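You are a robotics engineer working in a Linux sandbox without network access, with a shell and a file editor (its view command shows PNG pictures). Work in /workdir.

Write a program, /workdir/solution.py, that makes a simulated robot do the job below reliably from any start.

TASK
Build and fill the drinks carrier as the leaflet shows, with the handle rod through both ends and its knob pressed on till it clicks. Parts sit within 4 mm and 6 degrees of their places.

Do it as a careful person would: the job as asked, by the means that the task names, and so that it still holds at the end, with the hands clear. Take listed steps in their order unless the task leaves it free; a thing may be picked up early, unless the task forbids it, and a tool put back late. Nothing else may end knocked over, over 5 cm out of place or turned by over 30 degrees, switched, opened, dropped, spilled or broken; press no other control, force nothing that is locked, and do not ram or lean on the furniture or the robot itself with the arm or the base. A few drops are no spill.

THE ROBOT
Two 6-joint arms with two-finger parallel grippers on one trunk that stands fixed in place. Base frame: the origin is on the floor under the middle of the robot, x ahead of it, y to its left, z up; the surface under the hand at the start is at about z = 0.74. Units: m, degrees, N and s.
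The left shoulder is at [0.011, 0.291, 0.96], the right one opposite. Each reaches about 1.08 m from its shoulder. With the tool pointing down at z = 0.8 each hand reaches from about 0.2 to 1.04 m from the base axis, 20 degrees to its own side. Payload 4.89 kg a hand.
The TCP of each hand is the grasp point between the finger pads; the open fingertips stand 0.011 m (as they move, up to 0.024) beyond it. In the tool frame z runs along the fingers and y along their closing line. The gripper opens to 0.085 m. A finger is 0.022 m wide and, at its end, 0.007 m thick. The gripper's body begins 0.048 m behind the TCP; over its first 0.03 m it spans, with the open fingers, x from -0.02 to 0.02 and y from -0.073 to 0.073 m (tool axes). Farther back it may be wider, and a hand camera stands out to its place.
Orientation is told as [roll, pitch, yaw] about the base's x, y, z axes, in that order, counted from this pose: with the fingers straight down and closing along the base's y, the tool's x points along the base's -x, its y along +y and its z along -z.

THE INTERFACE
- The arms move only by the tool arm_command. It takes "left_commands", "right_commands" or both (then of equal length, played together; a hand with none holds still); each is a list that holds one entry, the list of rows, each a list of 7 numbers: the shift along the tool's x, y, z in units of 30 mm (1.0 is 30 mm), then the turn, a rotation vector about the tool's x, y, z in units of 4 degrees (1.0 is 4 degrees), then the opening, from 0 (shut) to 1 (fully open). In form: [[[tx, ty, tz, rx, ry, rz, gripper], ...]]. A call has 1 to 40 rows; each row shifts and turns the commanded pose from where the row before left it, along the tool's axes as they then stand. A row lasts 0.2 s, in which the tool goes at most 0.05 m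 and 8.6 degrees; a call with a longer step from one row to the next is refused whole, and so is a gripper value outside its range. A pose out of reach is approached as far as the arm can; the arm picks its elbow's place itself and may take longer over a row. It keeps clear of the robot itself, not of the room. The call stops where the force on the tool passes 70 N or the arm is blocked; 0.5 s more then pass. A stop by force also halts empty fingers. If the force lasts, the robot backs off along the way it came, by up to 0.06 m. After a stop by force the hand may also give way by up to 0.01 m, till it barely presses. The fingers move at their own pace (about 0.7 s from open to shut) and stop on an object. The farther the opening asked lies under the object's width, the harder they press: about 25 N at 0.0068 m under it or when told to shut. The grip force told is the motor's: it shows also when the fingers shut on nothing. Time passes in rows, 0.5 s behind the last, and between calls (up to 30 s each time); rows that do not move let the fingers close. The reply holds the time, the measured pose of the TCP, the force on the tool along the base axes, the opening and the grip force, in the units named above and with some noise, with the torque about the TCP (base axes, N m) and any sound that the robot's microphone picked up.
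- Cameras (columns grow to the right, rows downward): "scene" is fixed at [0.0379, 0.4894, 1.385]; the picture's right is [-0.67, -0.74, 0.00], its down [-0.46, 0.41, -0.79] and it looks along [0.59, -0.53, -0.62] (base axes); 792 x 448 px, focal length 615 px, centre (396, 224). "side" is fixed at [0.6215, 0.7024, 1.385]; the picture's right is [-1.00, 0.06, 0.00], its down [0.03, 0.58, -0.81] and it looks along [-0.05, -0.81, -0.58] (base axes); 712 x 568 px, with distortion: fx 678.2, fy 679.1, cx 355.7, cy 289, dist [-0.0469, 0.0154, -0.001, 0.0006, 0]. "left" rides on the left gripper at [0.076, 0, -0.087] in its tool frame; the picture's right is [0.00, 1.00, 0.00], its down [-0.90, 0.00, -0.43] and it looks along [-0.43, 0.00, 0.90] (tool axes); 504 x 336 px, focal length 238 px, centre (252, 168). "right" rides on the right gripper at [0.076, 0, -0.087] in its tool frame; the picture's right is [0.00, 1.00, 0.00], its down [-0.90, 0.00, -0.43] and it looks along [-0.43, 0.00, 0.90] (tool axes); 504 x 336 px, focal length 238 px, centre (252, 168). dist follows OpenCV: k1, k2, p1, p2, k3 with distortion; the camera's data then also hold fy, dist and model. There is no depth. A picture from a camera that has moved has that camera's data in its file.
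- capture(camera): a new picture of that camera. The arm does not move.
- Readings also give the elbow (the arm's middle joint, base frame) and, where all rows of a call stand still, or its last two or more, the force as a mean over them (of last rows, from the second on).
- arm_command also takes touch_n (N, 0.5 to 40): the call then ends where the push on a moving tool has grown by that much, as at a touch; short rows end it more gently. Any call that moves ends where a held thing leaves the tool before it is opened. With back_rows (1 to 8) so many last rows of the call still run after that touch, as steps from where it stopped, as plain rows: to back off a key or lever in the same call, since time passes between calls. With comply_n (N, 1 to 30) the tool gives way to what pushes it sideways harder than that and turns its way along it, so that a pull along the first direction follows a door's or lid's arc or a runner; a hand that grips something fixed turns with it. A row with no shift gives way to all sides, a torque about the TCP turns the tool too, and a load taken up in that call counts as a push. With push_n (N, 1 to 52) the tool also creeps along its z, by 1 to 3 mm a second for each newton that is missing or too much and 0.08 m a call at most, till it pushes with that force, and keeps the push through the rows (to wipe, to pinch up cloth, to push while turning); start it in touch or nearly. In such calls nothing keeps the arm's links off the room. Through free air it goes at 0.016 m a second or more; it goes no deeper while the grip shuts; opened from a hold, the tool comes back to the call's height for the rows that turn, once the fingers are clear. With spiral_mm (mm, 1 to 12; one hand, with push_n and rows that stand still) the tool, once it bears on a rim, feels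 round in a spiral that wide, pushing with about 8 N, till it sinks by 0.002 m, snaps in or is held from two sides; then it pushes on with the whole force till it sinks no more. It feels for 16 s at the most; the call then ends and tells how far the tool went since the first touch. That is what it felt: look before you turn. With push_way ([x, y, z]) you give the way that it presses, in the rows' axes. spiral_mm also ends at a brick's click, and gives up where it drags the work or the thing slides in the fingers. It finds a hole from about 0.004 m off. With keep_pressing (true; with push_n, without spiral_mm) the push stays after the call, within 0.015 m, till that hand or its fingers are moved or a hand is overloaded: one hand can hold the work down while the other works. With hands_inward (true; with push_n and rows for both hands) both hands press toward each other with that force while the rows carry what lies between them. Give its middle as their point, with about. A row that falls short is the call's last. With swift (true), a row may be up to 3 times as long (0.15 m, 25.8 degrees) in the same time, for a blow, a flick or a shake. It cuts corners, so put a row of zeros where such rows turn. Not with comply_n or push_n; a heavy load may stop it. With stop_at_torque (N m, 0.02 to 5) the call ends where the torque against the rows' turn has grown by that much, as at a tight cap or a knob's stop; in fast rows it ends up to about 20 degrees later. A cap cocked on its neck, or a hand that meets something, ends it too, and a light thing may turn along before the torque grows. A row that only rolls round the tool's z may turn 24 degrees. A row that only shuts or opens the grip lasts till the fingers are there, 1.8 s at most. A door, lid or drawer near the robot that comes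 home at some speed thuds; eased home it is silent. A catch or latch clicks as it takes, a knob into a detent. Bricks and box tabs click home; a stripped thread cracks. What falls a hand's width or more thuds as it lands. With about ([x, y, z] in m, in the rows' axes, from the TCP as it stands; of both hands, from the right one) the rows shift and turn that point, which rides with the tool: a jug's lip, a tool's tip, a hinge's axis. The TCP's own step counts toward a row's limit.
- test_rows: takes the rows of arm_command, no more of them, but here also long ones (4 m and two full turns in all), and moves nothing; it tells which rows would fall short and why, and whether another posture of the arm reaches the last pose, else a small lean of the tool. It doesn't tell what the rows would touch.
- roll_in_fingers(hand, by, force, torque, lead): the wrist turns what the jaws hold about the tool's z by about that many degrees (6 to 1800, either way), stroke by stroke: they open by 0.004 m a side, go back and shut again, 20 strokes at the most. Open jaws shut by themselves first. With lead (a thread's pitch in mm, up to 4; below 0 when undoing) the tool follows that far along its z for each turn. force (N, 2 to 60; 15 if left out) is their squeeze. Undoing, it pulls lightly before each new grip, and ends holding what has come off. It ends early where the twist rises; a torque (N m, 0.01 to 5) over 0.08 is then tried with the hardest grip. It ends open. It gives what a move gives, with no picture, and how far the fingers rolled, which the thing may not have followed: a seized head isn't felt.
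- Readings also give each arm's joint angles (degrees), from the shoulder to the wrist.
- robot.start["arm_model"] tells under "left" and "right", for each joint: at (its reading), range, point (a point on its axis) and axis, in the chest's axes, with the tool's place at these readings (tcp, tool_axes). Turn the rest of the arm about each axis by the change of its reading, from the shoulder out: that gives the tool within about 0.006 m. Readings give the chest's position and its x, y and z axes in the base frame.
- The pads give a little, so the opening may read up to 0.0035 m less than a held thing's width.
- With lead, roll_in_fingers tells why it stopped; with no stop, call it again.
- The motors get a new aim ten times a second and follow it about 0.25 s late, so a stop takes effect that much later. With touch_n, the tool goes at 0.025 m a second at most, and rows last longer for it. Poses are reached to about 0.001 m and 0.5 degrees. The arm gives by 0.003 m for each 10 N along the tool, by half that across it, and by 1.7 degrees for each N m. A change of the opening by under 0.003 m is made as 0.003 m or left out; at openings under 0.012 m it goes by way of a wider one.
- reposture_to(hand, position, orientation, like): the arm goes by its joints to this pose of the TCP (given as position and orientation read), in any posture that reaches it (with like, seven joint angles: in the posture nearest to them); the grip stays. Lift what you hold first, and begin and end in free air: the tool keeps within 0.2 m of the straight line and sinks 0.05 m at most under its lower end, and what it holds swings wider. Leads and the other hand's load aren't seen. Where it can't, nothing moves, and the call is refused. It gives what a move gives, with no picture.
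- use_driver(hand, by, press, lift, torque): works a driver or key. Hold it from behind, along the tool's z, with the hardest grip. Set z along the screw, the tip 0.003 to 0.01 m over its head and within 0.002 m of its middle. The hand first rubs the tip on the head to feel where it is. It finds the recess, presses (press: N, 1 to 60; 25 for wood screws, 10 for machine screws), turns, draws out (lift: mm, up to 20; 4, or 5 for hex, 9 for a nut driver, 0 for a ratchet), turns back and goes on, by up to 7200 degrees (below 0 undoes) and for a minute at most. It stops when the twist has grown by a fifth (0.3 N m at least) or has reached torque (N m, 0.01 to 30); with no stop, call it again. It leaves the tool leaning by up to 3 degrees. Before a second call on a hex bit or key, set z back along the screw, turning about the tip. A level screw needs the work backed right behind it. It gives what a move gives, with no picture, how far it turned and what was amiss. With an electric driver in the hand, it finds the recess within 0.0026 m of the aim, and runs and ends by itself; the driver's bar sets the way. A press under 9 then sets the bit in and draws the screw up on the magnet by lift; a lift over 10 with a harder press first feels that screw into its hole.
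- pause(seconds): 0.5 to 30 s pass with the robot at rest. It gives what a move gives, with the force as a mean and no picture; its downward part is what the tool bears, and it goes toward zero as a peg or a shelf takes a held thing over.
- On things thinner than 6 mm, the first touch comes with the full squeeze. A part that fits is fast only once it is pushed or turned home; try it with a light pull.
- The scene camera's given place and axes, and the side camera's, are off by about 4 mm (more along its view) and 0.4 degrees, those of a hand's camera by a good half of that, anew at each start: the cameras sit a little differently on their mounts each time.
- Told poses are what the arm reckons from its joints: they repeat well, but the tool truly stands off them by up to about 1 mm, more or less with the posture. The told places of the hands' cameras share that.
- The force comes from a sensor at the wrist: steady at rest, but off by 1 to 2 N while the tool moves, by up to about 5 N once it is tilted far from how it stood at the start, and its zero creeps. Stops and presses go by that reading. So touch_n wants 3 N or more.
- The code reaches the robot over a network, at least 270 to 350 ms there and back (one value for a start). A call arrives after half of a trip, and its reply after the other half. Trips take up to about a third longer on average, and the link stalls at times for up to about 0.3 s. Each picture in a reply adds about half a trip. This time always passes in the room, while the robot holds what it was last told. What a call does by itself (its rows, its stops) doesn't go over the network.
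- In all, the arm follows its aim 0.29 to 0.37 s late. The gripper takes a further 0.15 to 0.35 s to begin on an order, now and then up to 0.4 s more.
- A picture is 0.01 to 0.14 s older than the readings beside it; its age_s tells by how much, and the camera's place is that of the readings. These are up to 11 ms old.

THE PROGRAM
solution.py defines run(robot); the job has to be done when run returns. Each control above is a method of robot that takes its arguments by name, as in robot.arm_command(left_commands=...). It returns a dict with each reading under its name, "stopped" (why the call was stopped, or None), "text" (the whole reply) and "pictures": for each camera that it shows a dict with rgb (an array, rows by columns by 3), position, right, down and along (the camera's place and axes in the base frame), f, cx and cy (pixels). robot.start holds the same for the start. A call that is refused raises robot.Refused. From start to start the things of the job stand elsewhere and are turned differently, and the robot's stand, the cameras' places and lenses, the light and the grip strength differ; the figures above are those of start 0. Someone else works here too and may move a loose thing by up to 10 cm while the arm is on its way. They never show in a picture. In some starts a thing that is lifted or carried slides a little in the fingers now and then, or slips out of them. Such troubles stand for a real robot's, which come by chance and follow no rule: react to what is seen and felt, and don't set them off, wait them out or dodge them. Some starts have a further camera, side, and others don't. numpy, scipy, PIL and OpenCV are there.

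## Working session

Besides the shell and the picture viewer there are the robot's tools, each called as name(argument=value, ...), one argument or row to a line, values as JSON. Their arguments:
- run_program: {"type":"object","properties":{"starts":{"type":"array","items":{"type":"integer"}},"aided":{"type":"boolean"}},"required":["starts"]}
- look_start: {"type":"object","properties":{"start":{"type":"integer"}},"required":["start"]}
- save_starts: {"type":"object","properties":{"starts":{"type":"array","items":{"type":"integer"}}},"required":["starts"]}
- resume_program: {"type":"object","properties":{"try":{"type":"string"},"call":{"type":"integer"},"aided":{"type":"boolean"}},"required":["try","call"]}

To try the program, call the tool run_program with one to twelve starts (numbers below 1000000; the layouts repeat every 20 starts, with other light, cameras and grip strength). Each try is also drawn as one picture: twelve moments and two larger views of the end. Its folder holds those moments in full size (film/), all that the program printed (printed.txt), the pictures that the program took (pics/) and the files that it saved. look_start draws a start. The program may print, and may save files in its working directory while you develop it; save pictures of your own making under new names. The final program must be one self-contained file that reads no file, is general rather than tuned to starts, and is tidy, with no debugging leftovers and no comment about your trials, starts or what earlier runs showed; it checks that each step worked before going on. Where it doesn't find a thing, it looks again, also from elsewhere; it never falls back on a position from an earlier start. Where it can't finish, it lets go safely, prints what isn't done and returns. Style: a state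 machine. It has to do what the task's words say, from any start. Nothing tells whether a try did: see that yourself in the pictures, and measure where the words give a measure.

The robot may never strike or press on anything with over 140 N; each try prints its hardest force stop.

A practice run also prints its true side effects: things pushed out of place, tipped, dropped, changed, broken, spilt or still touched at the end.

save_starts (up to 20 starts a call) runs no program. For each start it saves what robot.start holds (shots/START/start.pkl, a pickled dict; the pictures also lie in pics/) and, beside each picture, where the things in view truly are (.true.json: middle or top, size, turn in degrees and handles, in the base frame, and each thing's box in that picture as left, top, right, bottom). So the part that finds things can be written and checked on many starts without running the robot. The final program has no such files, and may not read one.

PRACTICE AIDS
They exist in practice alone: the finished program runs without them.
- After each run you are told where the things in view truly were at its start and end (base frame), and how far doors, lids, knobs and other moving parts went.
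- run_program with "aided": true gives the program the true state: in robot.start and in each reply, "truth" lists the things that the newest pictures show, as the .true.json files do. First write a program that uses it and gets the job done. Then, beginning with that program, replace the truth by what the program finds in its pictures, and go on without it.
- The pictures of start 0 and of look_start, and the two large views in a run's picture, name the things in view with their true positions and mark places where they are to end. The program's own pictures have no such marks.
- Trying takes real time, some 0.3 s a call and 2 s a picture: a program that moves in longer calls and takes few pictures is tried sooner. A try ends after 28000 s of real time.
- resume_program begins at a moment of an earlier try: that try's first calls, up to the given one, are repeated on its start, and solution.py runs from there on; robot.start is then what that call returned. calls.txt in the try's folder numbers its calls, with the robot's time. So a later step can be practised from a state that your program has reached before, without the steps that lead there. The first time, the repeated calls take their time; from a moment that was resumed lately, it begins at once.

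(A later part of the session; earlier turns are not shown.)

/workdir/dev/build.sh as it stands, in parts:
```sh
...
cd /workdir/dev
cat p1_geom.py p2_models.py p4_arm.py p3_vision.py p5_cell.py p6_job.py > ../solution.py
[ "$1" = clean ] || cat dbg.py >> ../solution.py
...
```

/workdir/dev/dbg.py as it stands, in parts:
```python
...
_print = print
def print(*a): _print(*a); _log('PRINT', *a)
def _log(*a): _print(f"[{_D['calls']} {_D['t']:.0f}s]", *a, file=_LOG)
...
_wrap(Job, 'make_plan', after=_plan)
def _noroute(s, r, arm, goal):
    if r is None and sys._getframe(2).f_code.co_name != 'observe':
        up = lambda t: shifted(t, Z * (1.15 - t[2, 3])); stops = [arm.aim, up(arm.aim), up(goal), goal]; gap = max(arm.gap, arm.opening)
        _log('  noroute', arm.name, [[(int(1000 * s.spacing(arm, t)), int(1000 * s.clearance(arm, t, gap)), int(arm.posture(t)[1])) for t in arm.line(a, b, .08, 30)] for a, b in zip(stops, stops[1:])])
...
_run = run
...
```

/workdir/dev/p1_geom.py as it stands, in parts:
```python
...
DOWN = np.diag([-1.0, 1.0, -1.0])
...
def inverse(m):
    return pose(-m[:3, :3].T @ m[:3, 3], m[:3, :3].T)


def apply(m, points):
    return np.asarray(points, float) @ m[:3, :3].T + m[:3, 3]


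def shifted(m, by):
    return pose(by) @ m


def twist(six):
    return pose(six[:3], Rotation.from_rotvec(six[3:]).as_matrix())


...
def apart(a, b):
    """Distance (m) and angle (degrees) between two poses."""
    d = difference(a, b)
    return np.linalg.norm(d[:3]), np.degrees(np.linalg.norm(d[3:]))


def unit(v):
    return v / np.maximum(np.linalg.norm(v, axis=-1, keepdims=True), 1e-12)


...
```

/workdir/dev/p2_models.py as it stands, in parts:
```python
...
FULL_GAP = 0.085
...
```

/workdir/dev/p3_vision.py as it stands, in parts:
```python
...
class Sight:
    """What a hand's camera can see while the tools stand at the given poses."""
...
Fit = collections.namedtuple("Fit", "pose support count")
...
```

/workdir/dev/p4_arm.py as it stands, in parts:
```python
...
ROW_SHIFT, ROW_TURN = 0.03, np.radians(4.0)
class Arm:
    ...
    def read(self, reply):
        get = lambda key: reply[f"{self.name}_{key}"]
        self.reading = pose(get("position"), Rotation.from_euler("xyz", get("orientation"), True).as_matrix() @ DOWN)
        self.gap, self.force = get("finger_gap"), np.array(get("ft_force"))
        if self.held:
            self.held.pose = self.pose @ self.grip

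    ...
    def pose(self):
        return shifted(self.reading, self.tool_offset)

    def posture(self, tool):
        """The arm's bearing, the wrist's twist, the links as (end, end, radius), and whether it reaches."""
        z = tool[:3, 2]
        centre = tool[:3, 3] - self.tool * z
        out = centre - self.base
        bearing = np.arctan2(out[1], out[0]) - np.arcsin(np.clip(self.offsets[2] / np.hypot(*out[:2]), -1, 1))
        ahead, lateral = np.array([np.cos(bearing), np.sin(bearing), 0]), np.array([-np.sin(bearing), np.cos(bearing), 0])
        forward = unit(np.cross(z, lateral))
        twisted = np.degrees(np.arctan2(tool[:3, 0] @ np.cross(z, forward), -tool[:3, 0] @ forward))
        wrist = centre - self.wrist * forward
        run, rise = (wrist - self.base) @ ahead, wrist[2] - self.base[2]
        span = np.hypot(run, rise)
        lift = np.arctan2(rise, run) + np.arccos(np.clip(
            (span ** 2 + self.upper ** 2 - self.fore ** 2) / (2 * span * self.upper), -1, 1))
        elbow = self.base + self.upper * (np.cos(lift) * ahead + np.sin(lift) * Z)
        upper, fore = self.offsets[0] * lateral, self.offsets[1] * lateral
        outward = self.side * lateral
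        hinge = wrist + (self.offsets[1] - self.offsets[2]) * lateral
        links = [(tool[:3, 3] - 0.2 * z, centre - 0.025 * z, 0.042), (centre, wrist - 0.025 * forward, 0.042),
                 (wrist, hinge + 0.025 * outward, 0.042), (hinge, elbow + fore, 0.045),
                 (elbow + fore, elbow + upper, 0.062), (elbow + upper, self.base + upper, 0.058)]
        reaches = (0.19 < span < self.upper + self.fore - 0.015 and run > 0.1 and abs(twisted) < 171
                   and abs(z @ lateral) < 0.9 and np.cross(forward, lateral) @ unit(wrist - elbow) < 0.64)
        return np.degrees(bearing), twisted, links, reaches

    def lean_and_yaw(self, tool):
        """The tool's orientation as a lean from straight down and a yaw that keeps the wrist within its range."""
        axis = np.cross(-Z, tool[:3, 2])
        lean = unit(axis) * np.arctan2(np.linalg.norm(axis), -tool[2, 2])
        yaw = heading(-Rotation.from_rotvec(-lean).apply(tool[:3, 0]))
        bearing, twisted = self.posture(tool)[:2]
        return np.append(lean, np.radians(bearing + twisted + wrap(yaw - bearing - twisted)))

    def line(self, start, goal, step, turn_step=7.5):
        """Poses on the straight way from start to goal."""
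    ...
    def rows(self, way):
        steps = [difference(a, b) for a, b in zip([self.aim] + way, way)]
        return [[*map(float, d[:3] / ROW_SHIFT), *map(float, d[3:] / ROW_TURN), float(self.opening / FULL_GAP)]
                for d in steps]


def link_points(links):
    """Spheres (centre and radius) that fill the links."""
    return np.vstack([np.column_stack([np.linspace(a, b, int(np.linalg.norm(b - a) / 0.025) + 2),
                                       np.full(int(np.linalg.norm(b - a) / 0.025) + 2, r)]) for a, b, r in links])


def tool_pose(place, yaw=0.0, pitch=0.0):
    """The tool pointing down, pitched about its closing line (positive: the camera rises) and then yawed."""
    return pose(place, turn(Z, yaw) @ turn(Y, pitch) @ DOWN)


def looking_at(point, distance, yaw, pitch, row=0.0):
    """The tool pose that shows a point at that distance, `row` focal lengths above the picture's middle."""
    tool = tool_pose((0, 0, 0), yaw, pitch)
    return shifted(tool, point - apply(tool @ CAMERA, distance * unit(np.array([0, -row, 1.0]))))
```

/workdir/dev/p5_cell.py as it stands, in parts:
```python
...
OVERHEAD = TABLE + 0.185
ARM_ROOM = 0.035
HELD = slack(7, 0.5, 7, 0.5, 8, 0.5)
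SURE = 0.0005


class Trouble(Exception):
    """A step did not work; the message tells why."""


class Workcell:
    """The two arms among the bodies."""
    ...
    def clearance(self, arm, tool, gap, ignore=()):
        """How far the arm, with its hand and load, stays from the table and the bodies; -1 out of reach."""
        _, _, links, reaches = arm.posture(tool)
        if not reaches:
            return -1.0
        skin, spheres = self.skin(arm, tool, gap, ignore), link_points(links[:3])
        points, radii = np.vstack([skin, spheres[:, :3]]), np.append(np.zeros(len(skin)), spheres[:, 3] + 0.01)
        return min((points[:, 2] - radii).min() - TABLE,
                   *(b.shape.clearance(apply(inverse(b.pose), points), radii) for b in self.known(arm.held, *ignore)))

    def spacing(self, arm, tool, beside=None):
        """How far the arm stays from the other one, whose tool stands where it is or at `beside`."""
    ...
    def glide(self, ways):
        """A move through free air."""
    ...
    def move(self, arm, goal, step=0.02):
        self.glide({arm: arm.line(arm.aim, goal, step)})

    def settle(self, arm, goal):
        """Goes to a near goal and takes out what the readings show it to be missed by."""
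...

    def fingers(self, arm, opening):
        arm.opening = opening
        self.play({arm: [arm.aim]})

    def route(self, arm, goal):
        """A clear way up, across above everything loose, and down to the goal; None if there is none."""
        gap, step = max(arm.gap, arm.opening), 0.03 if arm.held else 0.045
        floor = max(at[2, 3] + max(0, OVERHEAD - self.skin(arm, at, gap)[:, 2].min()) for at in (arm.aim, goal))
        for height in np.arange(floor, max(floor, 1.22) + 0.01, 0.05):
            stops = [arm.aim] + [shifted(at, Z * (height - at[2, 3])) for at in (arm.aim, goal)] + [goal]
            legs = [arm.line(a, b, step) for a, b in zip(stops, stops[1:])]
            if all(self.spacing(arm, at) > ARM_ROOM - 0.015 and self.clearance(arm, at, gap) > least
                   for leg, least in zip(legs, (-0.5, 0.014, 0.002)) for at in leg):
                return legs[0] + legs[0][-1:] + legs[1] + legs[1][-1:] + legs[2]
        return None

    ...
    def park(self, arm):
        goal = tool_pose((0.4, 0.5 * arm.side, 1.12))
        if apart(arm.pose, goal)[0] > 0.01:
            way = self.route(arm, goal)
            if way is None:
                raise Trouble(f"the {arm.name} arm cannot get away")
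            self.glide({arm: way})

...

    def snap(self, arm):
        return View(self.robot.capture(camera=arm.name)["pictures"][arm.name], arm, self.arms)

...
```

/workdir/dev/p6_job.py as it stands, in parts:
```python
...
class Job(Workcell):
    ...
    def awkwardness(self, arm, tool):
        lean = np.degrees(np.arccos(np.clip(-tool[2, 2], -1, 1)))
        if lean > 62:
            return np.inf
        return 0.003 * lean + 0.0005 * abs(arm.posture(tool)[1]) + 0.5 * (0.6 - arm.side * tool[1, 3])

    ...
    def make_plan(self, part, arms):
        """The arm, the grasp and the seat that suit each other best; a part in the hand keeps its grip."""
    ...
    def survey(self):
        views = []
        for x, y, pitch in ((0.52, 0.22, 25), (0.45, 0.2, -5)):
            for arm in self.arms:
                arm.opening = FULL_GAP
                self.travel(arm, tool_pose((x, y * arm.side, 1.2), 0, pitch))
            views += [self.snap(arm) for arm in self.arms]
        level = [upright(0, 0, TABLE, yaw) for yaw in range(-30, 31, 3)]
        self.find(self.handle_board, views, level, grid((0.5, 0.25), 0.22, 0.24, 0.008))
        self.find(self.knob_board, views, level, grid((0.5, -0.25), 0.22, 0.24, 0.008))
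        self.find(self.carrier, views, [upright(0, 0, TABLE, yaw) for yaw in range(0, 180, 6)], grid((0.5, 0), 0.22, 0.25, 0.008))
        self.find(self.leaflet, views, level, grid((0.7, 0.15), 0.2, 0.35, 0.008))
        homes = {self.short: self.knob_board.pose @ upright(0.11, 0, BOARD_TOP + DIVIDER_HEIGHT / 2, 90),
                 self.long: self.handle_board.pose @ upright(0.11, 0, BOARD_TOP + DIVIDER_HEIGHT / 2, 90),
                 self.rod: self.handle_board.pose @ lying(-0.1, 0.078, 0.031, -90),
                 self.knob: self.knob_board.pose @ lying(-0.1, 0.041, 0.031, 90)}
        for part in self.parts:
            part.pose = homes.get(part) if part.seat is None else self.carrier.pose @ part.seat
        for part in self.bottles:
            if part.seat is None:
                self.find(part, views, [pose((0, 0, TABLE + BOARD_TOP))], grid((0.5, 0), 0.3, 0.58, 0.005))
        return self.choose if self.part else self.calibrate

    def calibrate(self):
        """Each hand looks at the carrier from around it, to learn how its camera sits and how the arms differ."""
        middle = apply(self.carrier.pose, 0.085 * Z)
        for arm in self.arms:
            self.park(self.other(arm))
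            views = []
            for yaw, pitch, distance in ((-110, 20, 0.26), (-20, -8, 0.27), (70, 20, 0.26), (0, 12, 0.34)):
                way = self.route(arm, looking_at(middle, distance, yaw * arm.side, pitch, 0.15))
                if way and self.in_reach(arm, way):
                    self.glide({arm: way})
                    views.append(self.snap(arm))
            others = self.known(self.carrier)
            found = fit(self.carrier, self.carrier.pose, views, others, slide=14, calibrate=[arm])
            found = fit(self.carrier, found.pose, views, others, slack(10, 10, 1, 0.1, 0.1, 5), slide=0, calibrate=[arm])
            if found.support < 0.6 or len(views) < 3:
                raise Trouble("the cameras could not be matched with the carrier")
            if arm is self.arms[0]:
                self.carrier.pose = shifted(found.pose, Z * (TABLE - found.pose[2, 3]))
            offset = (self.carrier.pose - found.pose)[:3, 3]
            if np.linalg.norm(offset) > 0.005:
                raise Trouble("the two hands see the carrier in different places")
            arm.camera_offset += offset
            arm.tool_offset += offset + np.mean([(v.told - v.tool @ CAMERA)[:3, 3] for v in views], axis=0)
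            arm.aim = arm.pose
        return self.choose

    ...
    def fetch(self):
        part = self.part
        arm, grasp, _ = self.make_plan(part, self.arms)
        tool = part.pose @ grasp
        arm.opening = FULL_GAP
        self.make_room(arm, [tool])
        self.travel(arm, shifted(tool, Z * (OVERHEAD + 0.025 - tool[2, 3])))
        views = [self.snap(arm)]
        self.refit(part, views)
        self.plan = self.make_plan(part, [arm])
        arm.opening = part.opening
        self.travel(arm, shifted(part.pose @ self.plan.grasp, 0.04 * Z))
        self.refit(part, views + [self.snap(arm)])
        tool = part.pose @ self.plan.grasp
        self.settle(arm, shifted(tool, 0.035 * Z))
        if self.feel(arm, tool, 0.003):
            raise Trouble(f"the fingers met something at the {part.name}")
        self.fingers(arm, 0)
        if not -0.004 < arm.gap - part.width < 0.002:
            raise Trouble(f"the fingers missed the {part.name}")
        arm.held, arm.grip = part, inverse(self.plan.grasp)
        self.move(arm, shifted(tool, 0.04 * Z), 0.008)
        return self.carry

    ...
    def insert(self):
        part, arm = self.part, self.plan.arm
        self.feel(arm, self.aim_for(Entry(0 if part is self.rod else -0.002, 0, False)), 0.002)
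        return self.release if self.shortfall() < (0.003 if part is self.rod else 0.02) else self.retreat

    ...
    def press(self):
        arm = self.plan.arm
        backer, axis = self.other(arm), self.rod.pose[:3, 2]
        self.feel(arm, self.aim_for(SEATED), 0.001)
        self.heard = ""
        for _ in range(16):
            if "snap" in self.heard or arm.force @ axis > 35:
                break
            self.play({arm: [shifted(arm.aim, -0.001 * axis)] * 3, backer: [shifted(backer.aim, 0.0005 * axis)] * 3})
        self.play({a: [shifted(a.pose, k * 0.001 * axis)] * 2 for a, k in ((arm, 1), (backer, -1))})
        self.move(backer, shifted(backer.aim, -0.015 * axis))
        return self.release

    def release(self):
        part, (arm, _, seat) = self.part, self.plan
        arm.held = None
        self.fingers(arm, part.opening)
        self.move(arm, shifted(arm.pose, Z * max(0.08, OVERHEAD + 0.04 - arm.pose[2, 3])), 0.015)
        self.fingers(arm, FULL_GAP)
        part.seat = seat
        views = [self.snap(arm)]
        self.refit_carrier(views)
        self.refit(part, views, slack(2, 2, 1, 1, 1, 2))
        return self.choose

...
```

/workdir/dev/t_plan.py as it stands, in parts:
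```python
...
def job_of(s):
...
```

View /workdir/tmp/a.jpg

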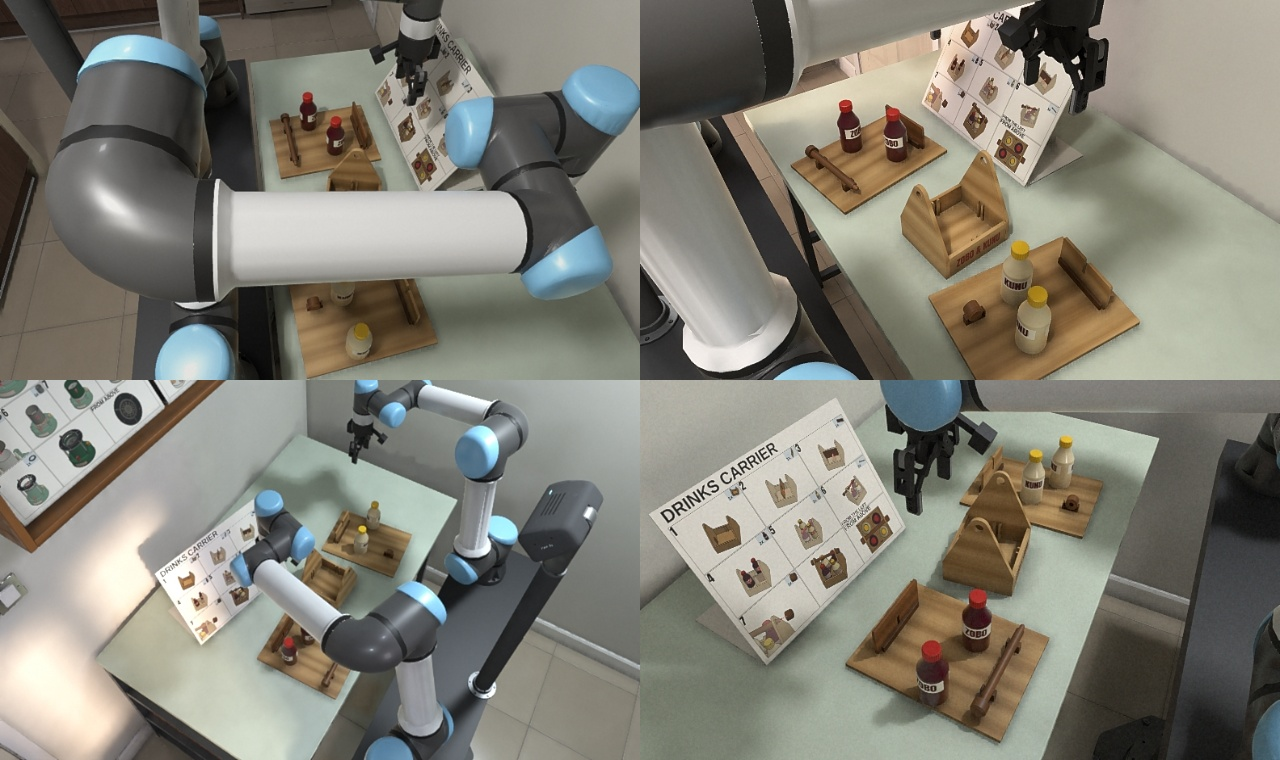

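```bash
cd /workdir/dev; python - <<'E'
def sub(f,a,b):
    s=open(f).read(); assert s.count(a)==1,(f,a,s.count(a)); open(f,'w').write(s.replace(a,b))
sub('p4_arm.py','float(self.opening / FULL_GAP)]','float(np.clip(self.opening / FULL_GAP, 0, 1))]')
sub('p4_arm.py','abs(twisted) < 171','abs(twisted) < 173')
sub('p4_arm.py','''def looking_at(''','''def withdrawn(tool, by):
    """The tool moved as steeply upward as it can go without shifting along its closing line."""
    return shifted(tool, by * unit(Z - tool[2, 1] * tool[:3, 1]))


def looking_at(''')
s=open('p5_cell.py').read()
a=s.index('    def route('); b=s.index('    def snap(')
s=s[:a]+'''    def route(self, arm, goal, alone=False):
        """A clear way up, across above everything loose, and down to the goal; None if there is none."""
        step = 0.03 if arm.held else 0.045
        room = min(0.02, self.spacing(arm, arm.aim) - 0.003)

        def leg(a, b, least):
            way = arm.line(a, b, step)
            if all(self.clearance(arm, at, arm.gap) > least and (alone or self.spacing(arm, at) > room) for at in way[::-1]):
                return way + way[-1:]

        def tops(at):
            rise = OVERHEAD - self.skin(arm, at, arm.gap)[:, 2].min()
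            first = withdrawn(at, np.clip(rise, 0, 0.05))
            return first, [shifted(first, Z * (max(0, rise - 0.05) + more)) for more in (0, 0.05, 0.11)]

        (off, starts), (on, ends) = tops(arm.aim), tops(goal)
        leave, arrive = leg(arm.aim, off, -0.5), leg(on, goal, 0.001)
        if not leave or not arrive:
            return None
        ups = [(at, way) for at in starts if (way := leg(off, at, -0.5))]
        downs = [(at, way) for at in ends if (way := leg(at, on, 0.002))]
        pairs = sorted(itertools.product(ups, downs), key=lambda pair: len(pair[0][1]) + len(pair[1][1]))
        for (start, up), (end, down) in pairs:
            if across := leg(start, end, 0.014):
                return pruned(arm.aim, leave + up + across + down + arrive)
        for (start, up), (end, down) in pairs[:1]:
            for x, y, z, like in itertools.product((0.45, 0.33, 0.58), (0.3, 0.5, 0.1), (1.12, 1.27), (start, end)):
                via = pose((x, y * arm.side, z), like[:3, :3])
                if (to := leg(start, via, 0.014)) and (fro := leg(via, end, 0.014)):
                    return pruned(arm.aim, leave + up + to + fro + down + arrive)
        return None

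    def travel(self, arm, goal):
        way = self.route(arm, goal)
        if way is None and (wanted := self.route(arm, goal, alone=True)):
            self.make_room(arm, wanted)
            way = self.route(arm, goal)
        if way is None:
            raise Trouble(f"there is no clear way for the {arm.name} arm")
        self.glide({arm: way})

    def make_room(self, arm, tools):
        """Takes the other arm aside if it is in the way of these tool poses."""
        other = self.other(arm)
        rests = [tool_pose((x, y * other.side, z), yaw * other.side) for x, y, z, yaw in RESTS]
        for least in (ARM_ROOM, 0.022):
            for rest in [other.pose] + rests:
                if all(self.spacing(arm, tool, rest) > least for tool in tools):
                    if rest is rests or apart(rest, other.pose)[0] < 0.001:
                        return
                    if way := self.route(other, rest):
                        return self.glide({other: way})
        raise Trouble(f"the {other.name} arm cannot get out of the way")

'''.replace('rest is rests or ','')+s[b:]
s=s.replace('''class Trouble(Exception):''','''def pruned(start, way):
    """The way without its pauses, but for one at each corner."""
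    stops = [start] + [at for last, at in zip([start] + way, way) if np.abs(at - last).max() > 1e-6]
    kept = []
    for before, at, after in zip(stops, stops[1:], stops[2:] + stops[-1:]):
        kept += [at] * (1 if unit((at - before)[:3, 3]) @ unit((after - at)[:3, 3]) > 0.9 else 2)
    return kept or [start]


class Trouble(Exception):''')
s=s.replace("SURE = 0.0005","SURE = 0.0005\nRESTS = (0.42, 0.48, 1.12, 0), (0.33, 0.6, 1.15, 30), (0.2, 0.68, 1.15, 60), (0.5, 0.6, 1.3, 0)")
s=s.replace('''        if not reaches:
            return -1.0
        skin, spheres = self.skin(arm, tool, gap, ignore), link_points(links[:3])
''','''        if not reaches:
            return -1.0
        skin, spheres = self.skin(arm, tool, gap, ignore), link_points(links[:3])
        if spheres[:, 0].max() > self.far_side or np.abs(spheres[:, 1]).max() > 0.76:
            return -1.0
''')
s=s.replace('''        self.heard = ""

''','''        self.heard, self.far_side = "", 0.9

''')
s=s.replace('''    def fingers(self, arm, opening):
        arm.opening = opening
        self.play({arm: [arm.aim]})''','''    def fingers(self, arm, opening):
        if opening != arm.opening:
            arm.opening = opening
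            self.play({arm: [arm.aim]})''')
open('p5_cell.py','w').write(s)
s=open('p6_job.py').read()
s=s.replace("            self.park(self.other(arm))\n            views = []\n            for yaw, pitch, distance in ((-110, 20, 0.26), (-20, -8, 0.27), (70, 20, 0.26), (0, 12, 0.34)):\n                way = self.route(arm, looking_at(middle, distance, yaw * arm.side, pitch, 0.15))\n",
"            tools = [looking_at(middle, distance, yaw * arm.side, pitch, 0.15)\n                     for yaw, pitch, distance in ((-110, 20, 0.26), (-20, -8, 0.27), (70, 20, 0.26), (0, 12, 0.34))]\n            self.make_room(arm, tools)\n            views = []\n            for tool in tools:\n                way = self.route(arm, tool)\n")
s=s.replace('''                arm.opening = FULL_GAP
                self.travel(arm, tool_pose((x, y''','''                self.fingers(arm, FULL_GAP)
                self.travel(arm, tool_pose((x, y''')
s=s.replace("        homes = {self.short","        self.far_side = self.leaflet.pose[0, 3] + 0.2\n        homes = {self.short")
s=s.replace('''        arm.opening = FULL_GAP
        self.make_room(arm, [tool])''','''        self.fingers(arm, FULL_GAP)
        self.make_room(arm, [tool])''')
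s=s.replace('''        arm.opening = part.opening
        self.travel(arm, shifted(part.pose @ self.plan.grasp, 0.04 * Z))''','''        self.fingers(arm, part.opening)
        self.travel(arm, withdrawn(part.pose @ self.plan.grasp, 0.04))''')
s=s.replace("self.settle(arm, shifted(tool, 0.035 * Z))","self.settle(arm, withdrawn(tool, 0.035))").replace("self.move(arm, shifted(tool, 0.04 * Z), 0.008)","self.move(arm, withdrawn(tool, 0.04), 0.008)")
s=s.replace('''        if lean > 62:
            return np.inf
        return 0.003 * lean + 0.0005 * abs(arm.posture(tool)[1]) + 0.5''','''        twisted = abs(arm.posture(tool)[1]) if lean < 62 else 180
        if twisted > 165:
            return np.inf
        return 0.003 * lean + 0.0005 * twisted + 0.01 * max(0, twisted - 140) + 0.5''')
s=s.replace('''        for arm in self.arms:
            self.park(arm)
        return None''','''        for arm in sorted(self.arms, key=lambda a: -a.pose[2, 3]):
            self.travel(arm, tool_pose((0.42, 0.4 * arm.side, 1.12)))
        return None''')
open('p6_job.py','w').write(s)
sub('dbg.py',"def _noroute(s, r, arm, goal):\n    if r is None and sys._getframe(2).f_code.co_name != 'observe':","def _noroute(s, r, arm, goal, alone=False):\n    if r is None and sys._getframe(2).f_code.co_name != 'observe':")
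sub('dbg.py',"    _run(r)\n","    try: _run(r)\n    except Exception:\n        import traceback; _print('CRASH'); _log('PRINT CRASH', traceback.format_exc())\n")
E
cat > fake.py <<'E'
# kinematic stand-in: runs the job's motion planning with perfect vision
import sys,time; sys.path.insert(0,'/workdir/dev')
from t_plan import *
class Fake:
    def __init__(s,j,start): s.j=j; s.start=start; s.rows=0; s.calls=0; s.worst=1
    def capture(s,camera): return {'pictures':{camera:None}}
    def test_rows(s,**k): return {'text':'every row is in reach'}
    def arm_command(s,**k):
        out={'stopped':None,'text':'snap'}; s.calls+=1
        for a in s.j.arms:
            T=a.reading; gap=a.gap
            rows=k.get(a.name+'_commands')
            if rows:
                T=shifted(a.aim,-a.tool_offset); s.rows+=len(rows[0])
                for r in rows[0]:
                    assert np.linalg.norm(r[:3])*.03<=.05 and np.linalg.norm(r[3:6])*4<=8.6 and 0<=r[6]<=1,r
                    T=T@twist(np.array(r[:6])*([.03]*3+[ROW_TURN]*3)); gap=r[6]*.085
                    if not a.posture(T)[3]: print('   OUT OF REACH',a.name,sys._getframe(3).f_code.co_name)
                if gap==0:
                    p=s.j.part; near=p is not None and p.pose is not None and p.shape.clearance(apply(inverse(p.pose)@T,[[0,0,z] for z in (0,.01,.016)]),0)<0.0005
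                    gap=s.width(a,T) if near else 0
            out.update({a.name+'_position':T[:3,3],a.name+'_orientation':Rotation.from_matrix(T[:3,:3]@DOWN).as_euler('xyz',True),a.name+'_finger_gap':gap,a.name+'_ft_force':[0,0,0]})
        return out
    def width(s,a,T):
        p=s.j.part; q=apply(inverse(T)@p.pose,p.shape.skin); q=q[(np.abs(q[:,0])<.011)&(q[:,2]<.0225)&(q[:,2]>-.015)]
        return np.ptp(q[:,1]) if len(q) else 0
def _snap(self,arm): return Sight(arm,{a:a.pose for a in self.arms})
Workcell.snap=_snap
def track(body,guess,*a,**k): return Fit(guess,.9,100)
fit=track
def play(s,prepare=None,first='calibrate',quiet=False):
    j=job_of(s); j.robot=Fake(j,j.robot.start); j.far_side=j.leaflet.pose[0,3]+.2; j.calibrated=True
    for a in j.arms: a.aim=a.reading=tool_pose((.45,.2*a.side,1.2),0,-5)
    if prepare: prepare(j)
    global View
    if first=='calibrate': first='choose'
    st=getattr(j,first); t0=time.process_time(); txt=''
    try:
        while st:
            n=st.__name__; st=st()
            if n=='fetch': txt+=f' {j.part.name[:4]}:{j.plan.arm.name[0]}'
            if n=='hand_over': txt+=f'>{j.plan.arm.name[0]}'
            if n=='release' and quiet: break
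    except Trouble as e: txt+=f' TROUBLE in {n} {j.part and j.part.name}: {e}'
    return j,f'{txt} rows {j.robot.rows} calls {j.robot.calls} cpu {time.process_time()-t0:.0f}'
if __name__=='__main__':
    for s in map(int,sys.argv[1:]): print(s,play(s)[1],flush=True)
E
(python fake.py 0 1 2 3 4 5 6 7 8 9 > ../tmp/f1.txt 2>&1 &  python fake.py 10 11 12 13 14 15 16 17 18 19 > ../tmp/f2.txt 2>&1; wait); cat ../tmp/f1.txt ../tmp/f2.txt | cut -c1-220
```

```text
Traceback (most recent call last):
  File "/workdir/dev/fake.py", line 47, in <module>
    for s in map(int,sys.argv[1:]): print(s,play(s)[1],flush=True)
                                            ~~~~^^^
  File "/workdir/dev/fake.py", line 40, in play
    n=st.__name__; st=st()
                      ~~^^
  File "p6_job", line 241, in fetch
  File "p6_job", line 95, in refit
  File "p3_vision", line 271, in track
  File "p3_vision", line 250, in nudges
AttributeError: 'Sight' object has no attribute 'lookup'
Traceback (most recent call last):
  File "/workdir/dev/fake.py", line 47, in <module>
    for s in map(int,sys.argv[1:]): print(s,play(s)[1],flush=True)
                                            ~~~~^^^
  File "/workdir/dev/fake.py", line 40, in play
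    n=st.__name__; st=st()
                      ~~^^
  File "p6_job", line 241, in fetch
  File "p6_job", line 95, in refit
  File "p3_vision", line 271, in track
  File "p3_vision", line 250, in nudges
AttributeError: 'Sight' object has no attribute 'lookup'
```

```bash
cd /workdir/dev; sed -i 's/^fit=track$/import base; base.track=base.fit=track/' fake.py; cat > f20.sh <<'E'
#!/bin/bash
export OMP_NUM_THREADS=1 OPENBLAS_NUM_THREADS=1
(python ${1:-fake.py} 0 1 2 3 4 5 6 7 8 9 > ../tmp/f1.txt 2>&1 &  python ${1:-fake.py} 10 11 12 13 14 15 16 17 18 19 > ../tmp/f2.txt 2>&1; wait); cat ../tmp/f1.txt ../tmp/f2.txt | uniq | cut -c1-220
E
chmod +x f20.sh; ./f20.sh
```

```text
0  TROUBLE in fetch short divider: the fingers missed the short divider rows 38 calls 6 cpu 0
1  TROUBLE in fetch short divider: the fingers missed the short divider rows 39 calls 6 cpu 0
2  TROUBLE in fetch short divider: the fingers missed the short divider rows 38 calls 6 cpu 0
3  TROUBLE in fetch short divider: the fingers missed the short divider rows 38 calls 6 cpu 0
4  TROUBLE in fetch short divider: the fingers missed the short divider rows 39 calls 6 cpu 0
5  TROUBLE in fetch short divider: the fingers missed the short divider rows 37 calls 6 cpu 0
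6  TROUBLE in fetch short divider: the fingers missed the short divider rows 37 calls 6 cpu 0
7  TROUBLE in fetch short divider: the fingers missed the short divider rows 37 calls 6 cpu 0
8  TROUBLE in fetch short divider: the fingers missed the short divider rows 39 calls 6 cpu 0
9  TROUBLE in fetch short divider: the fingers missed the short divider rows 37 calls 6 cpu 0
10  TROUBLE in fetch short divider: the fingers missed the short divider rows 38 calls 6 cpu 0
11  TROUBLE in fetch short divider: the fingers missed the short divider rows 47 calls 7 cpu 1
12  TROUBLE in fetch short divider: the fingers missed the short divider rows 47 calls 7 cpu 1
13  TROUBLE in fetch short divider: the fingers missed the short divider rows 38 calls 6 cpu 0
14  TROUBLE in fetch short divider: the fingers missed the short divider rows 36 calls 6 cpu 0
15  TROUBLE in fetch short divider: the fingers missed the short divider rows 39 calls 6 cpu 0
16  TROUBLE in fetch short divider: the fingers missed the short divider rows 37 calls 6 cpu 0
17  TROUBLE in fetch short divider: the fingers missed the short divider rows 37 calls 6 cpu 0
18  TROUBLE in fetch short divider: the fingers missed the short divider rows 39 calls 6 cpu 0
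19  TROUBLE in fetch short divider: the fingers missed the short divider rows 38 calls 6 cpu 0
```

```bash
cd /workdir/dev; python - <<'E'
s=open('fake.py').read()
s=s.replace("p.shape.clearance(apply(inverse(p.pose)@T,[[0,0,z] for z in (0,.01,.016)]),0)<0.0005","True").replace("(q[:,2]>-.015)]","(q[:,2]>-.015)&(np.abs(q[:,1])<.045)]")
open('fake.py','w').write(s)
E
./f20.sh
```

```text
0  TROUBLE in fetch short divider: the short divider slipped out of the fingers rows 45 calls 7 cpu 0
1  TROUBLE in fetch short divider: the short divider slipped out of the fingers rows 46 calls 7 cpu 0
2  TROUBLE in fetch short divider: the short divider slipped out of the fingers rows 45 calls 7 cpu 0
3  TROUBLE in fetch short divider: the short divider slipped out of the fingers rows 45 calls 7 cpu 0
4  TROUBLE in fetch short divider: the short divider slipped out of the fingers rows 46 calls 7 cpu 0
5  TROUBLE in fetch short divider: the short divider slipped out of the fingers rows 44 calls 7 cpu 0
6  TROUBLE in fetch short divider: the short divider slipped out of the fingers rows 44 calls 7 cpu 0
7  TROUBLE in fetch short divider: the short divider slipped out of the fingers rows 44 calls 7 cpu 0
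8  TROUBLE in fetch short divider: the short divider slipped out of the fingers rows 46 calls 7 cpu 0
9  TROUBLE in fetch short divider: the short divider slipped out of the fingers rows 44 calls 7 cpu 0
10  TROUBLE in fetch short divider: the short divider slipped out of the fingers rows 45 calls 7 cpu 0
11  TROUBLE in fetch short divider: the short divider slipped out of the fingers rows 54 calls 8 cpu 1
12  TROUBLE in fetch short divider: the short divider slipped out of the fingers rows 54 calls 8 cpu 1
13  TROUBLE in fetch short divider: the short divider slipped out of the fingers rows 45 calls 7 cpu 0
14  TROUBLE in fetch short divider: the short divider slipped out of the fingers rows 43 calls 7 cpu 0
15  TROUBLE in fetch short divider: the short divider slipped out of the fingers rows 46 calls 7 cpu 0
16  TROUBLE in fetch short divider: the short divider slipped out of the fingers rows 44 calls 7 cpu 0
17  TROUBLE in fetch short divider: the short divider slipped out of the fingers rows 44 calls 7 cpu 0
18  TROUBLE in fetch short divider: the fingers missed the short divider rows 39 calls 6 cpu 0
19  TROUBLE in fetch short divider: the short divider slipped out of the fingers rows 45 calls 7 cpu 0
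```

```bash
cd /workdir/dev; python - <<'E'
s=open('fake.py').read()
s=s.replace("gap=s.width(a,T) if near else 0","gap=a.gap if a.held else p.width if near and s.width(a,T)>0 else 0")
open('fake.py','w').write(s)
E
./f20.sh
```

```text
0  shor:r long:l zobo:l zobo:l kunu:r kunu:r hand:l end :r rows 1451 calls 161 cpu 17
1  shor:r long:l zobo:l zobo:l TROUBLE in carry zobo bottle: there is no clear way for the left arm rows 572 calls 62 cpu 5
2  shor:r long:l zobo:l zobo:l kunu:r kunu:r TROUBLE in fetch handle rod: the left arm cannot get out of the way rows 1137 calls 115 cpu 11
3  shor:r TROUBLE in carry short divider: there is no clear way for the right arm rows 45 calls 7 cpu 0
4  shor:r long:l zobo:l zobo:l kunu:r kunu:r hand:l end :l rows 1511 calls 163 cpu 16
5  shor:r long:l zobo:l zobo:l kunu:r kunu:r hand:r end :r rows 1488 calls 157 cpu 18
6  shor:r long:l zobo:l zobo:l kunu:r kunu:r hand:l end :r rows 1386 calls 157 cpu 17
7  shor:r long:l zobo:l zobo:l kunu:r TROUBLE in carry kunu bottle: there is no clear way for the right arm rows 764 calls 83 cpu 7
8  shor:r long:l zobo:l TROUBLE in carry zobo bottle: there is no clear way for the left arm rows 429 calls 44 cpu 4
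9  shor:r long:l zobo:l TROUBLE in carry zobo bottle: there is no clear way for the left arm rows 421 calls 44 cpu 4
10  shor:r long:l zobo:l zobo:l kunu:r kunu:r hand:l end :r rows 1425 calls 155 cpu 16
11  shor:l long:l zobo:l zobo:l kunu:r kunu:r hand:l end :l rows 1406 calls 159 cpu 16
12  shor:l long:l zobo:l zobo:l kunu:l kunu:r hand:l end :r rows 1396 calls 156 cpu 17
13  shor:r long:l zobo:l zobo:l kunu:r kunu:r hand:l end :r rows 1365 calls 154 cpu 16
14  shor:r long:l zobo:l zobo:l kunu:l kunu:r hand:l end :r rows 1404 calls 158 cpu 18
15  shor:r long:l zobo:l zobo:l kunu:r kunu:r TROUBLE in fetch handle rod: there is no clear way for the right arm rows 1178 calls 118 cpu 12
16  shor:r long:l zobo:l zobo:l kunu:r kunu:r hand:r end :r rows 1533 calls 160 cpu 22
17  shor:r long:l zobo:l zobo:l kunu:r kunu:r hand:l end :r rows 1495 calls 162 cpu 18
18  shor:r long:l zobo:l zobo:l kunu:r kunu:r hand:l end :l rows 1505 calls 161 cpu 23
19  shor:r long:l zobo:l zobo:l kunu:r kunu:r hand:l end :r rows 1405 calls 160 cpu 16
```

```bash
cd /workdir/dev; cat >> fake.py <<'E'
def why(j,arm,goal):
    up=lambda t: shifted(t,Z*max(0,1.1-t[2,3])); stops=[arm.aim,up(arm.aim),up(goal),goal]
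    print(arm.name,arm.aim[:3,3],goal[:3,3],np.degrees(arm.lean_and_yaw(goal)),'other',j.other(arm).pose[:3,3],[[(int(1000*j.spacing(arm,t)),int(1000*j.clearance(arm,t,arm.gap)),int(arm.posture(t)[1])) for t in [a]+arm.line(a,b,.08,50)] for a,b in zip(stops,stops[1:])])
E
cat > t.py <<'E'
from fake import *
f=Workcell.travel
def tr(s,a,g):
    try: f(s,a,g)
    except Trouble: why(s,a,g); raise
Workcell.travel=tr
for s in (3,8,15): print(play(s)[1])
j=play(2)[0]
for a in j.arms:
    try: pl=j.make_plan(j.rod,[a]); print(a.name,pl.seat[:3,3],a.posture(j.rod.pose@pl.grasp)[1])
    except Trouble as e:
        print(a.name,e)
        for g,_ in j.rod.grips:
            print('pick',[(int(a.posture(t)[1]),int(1000*j.clearance(a,t,.042,[j.rod]))) for t in [j.rod.pose@r@g for r in j.rod.turns] if t[2,2]<-.9])
            for s in j.rod.seats: print('seat',[[(int(a.posture(t)[1]),int(1000*j.clearance(a,t,.042,[j.rod]))) for t in [j.rod.before(j.carrier.pose@s@r,e)@g for e in j.rod.entry]] for r in j.rod.turns if (s@r@g)[2,2]<-.9])
E
python t.py
```

```text
right [ 0.633 -0.245  0.839] [0.565 0.03  0.978] [  0.  -0.   0. 210.] other [0.45 0.2  1.2 ] [[(60, 27, 82), (60, 60, 82), (60, 60, 82), (60, 60, 82), (60, 60, 82)], [(60, 60, 82), (60, 60, 106), (60, 60, 130), (60, 60, 155), (56, -1000, 179)], [(56, -1000, 179), (56, -1000, 179), (51, -1000, 179)]]
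 shor:r TROUBLE in carry short divider: there is no clear way for the right arm rows 45 calls 7 cpu 0
left [0.447 0.344 0.913] [0.581 0.042 1.052] [  0.  -0.   0. 150.] other [ 0.466 -0.128  0.967] [[(60, 39, -11), (60, 55, -11), (60, 60, -11), (60, 60, -11)], [(60, 60, -11), (60, 60, 27), (60, 60, 66), (60, 60, 103), (60, 60, 138), (60, -1000, 173)], [(60, -1000, 173), (60, -1000, 173)]]
 shor:r long:l zobo:l TROUBLE in carry zobo bottle: there is no clear way for the left arm rows 429 calls 44 cpu 4
right [0.396 0.048 0.965] [0.344 0.416 0.95 ] [   0.   -0.    0. -100.] other [0.5 0.6 1.3] [[(60, 55, -158), (60, 60, -158), (60, 60, -158)], [(60, 60, -158), (60, 60, -161), (60, 60, -162), (60, 60, -163), (60, -1000, -163), (42, -1000, -162)], [(42, -1000, -162), (42, -1000, -162), (42, -1000, -162)]]
 shor:r long:l zobo:l zobo:l kunu:r kunu:r TROUBLE in fetch handle rod: there is no clear way for the right arm rows 1178 calls 118 cpu 12
right [ 0.448 -0.017  0.965] [0.268 0.304 0.95 ] [  0.  -0.   0. -87.] other [0.42 0.48 1.12] [[(60, 44, -169), (60, 60, -169), (60, 60, -169)], [(60, 60, -169), (60, 60, -166), (60, 60, -163), (60, 60, -160), (60, 60, -155), (11, 60, -150)], [(11, 60, -150), (-2, 60, -150), (1, 60, -150)]]
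left no grip suits the handle rod
pick [(-92, -1000), (-92, -1000), (-91, -1000)]
seat [[(133, 60), (123, 28)], [(129, 60), (119, 28)], [(135, 60), (125, 28)]]
seat [[(-99, 60), (-80, 28)], [(-101, 60), (-79, 28)], [(-98, 60), (-81, 28)]]
pick [(87, -1000), (87, -1000), (88, -1000)]
seat [[(-46, 60), (-56, 28)], [(-50, 60), (-60, 28)], [(-44, 60), (-54, 28)]]
seat [[(80, 60), (99, 28)], [(78, 60), (100, 28)], [(81, 60), (98, 28)]]
right [0.079 0.    0.15 ] -150.6856633183789
```

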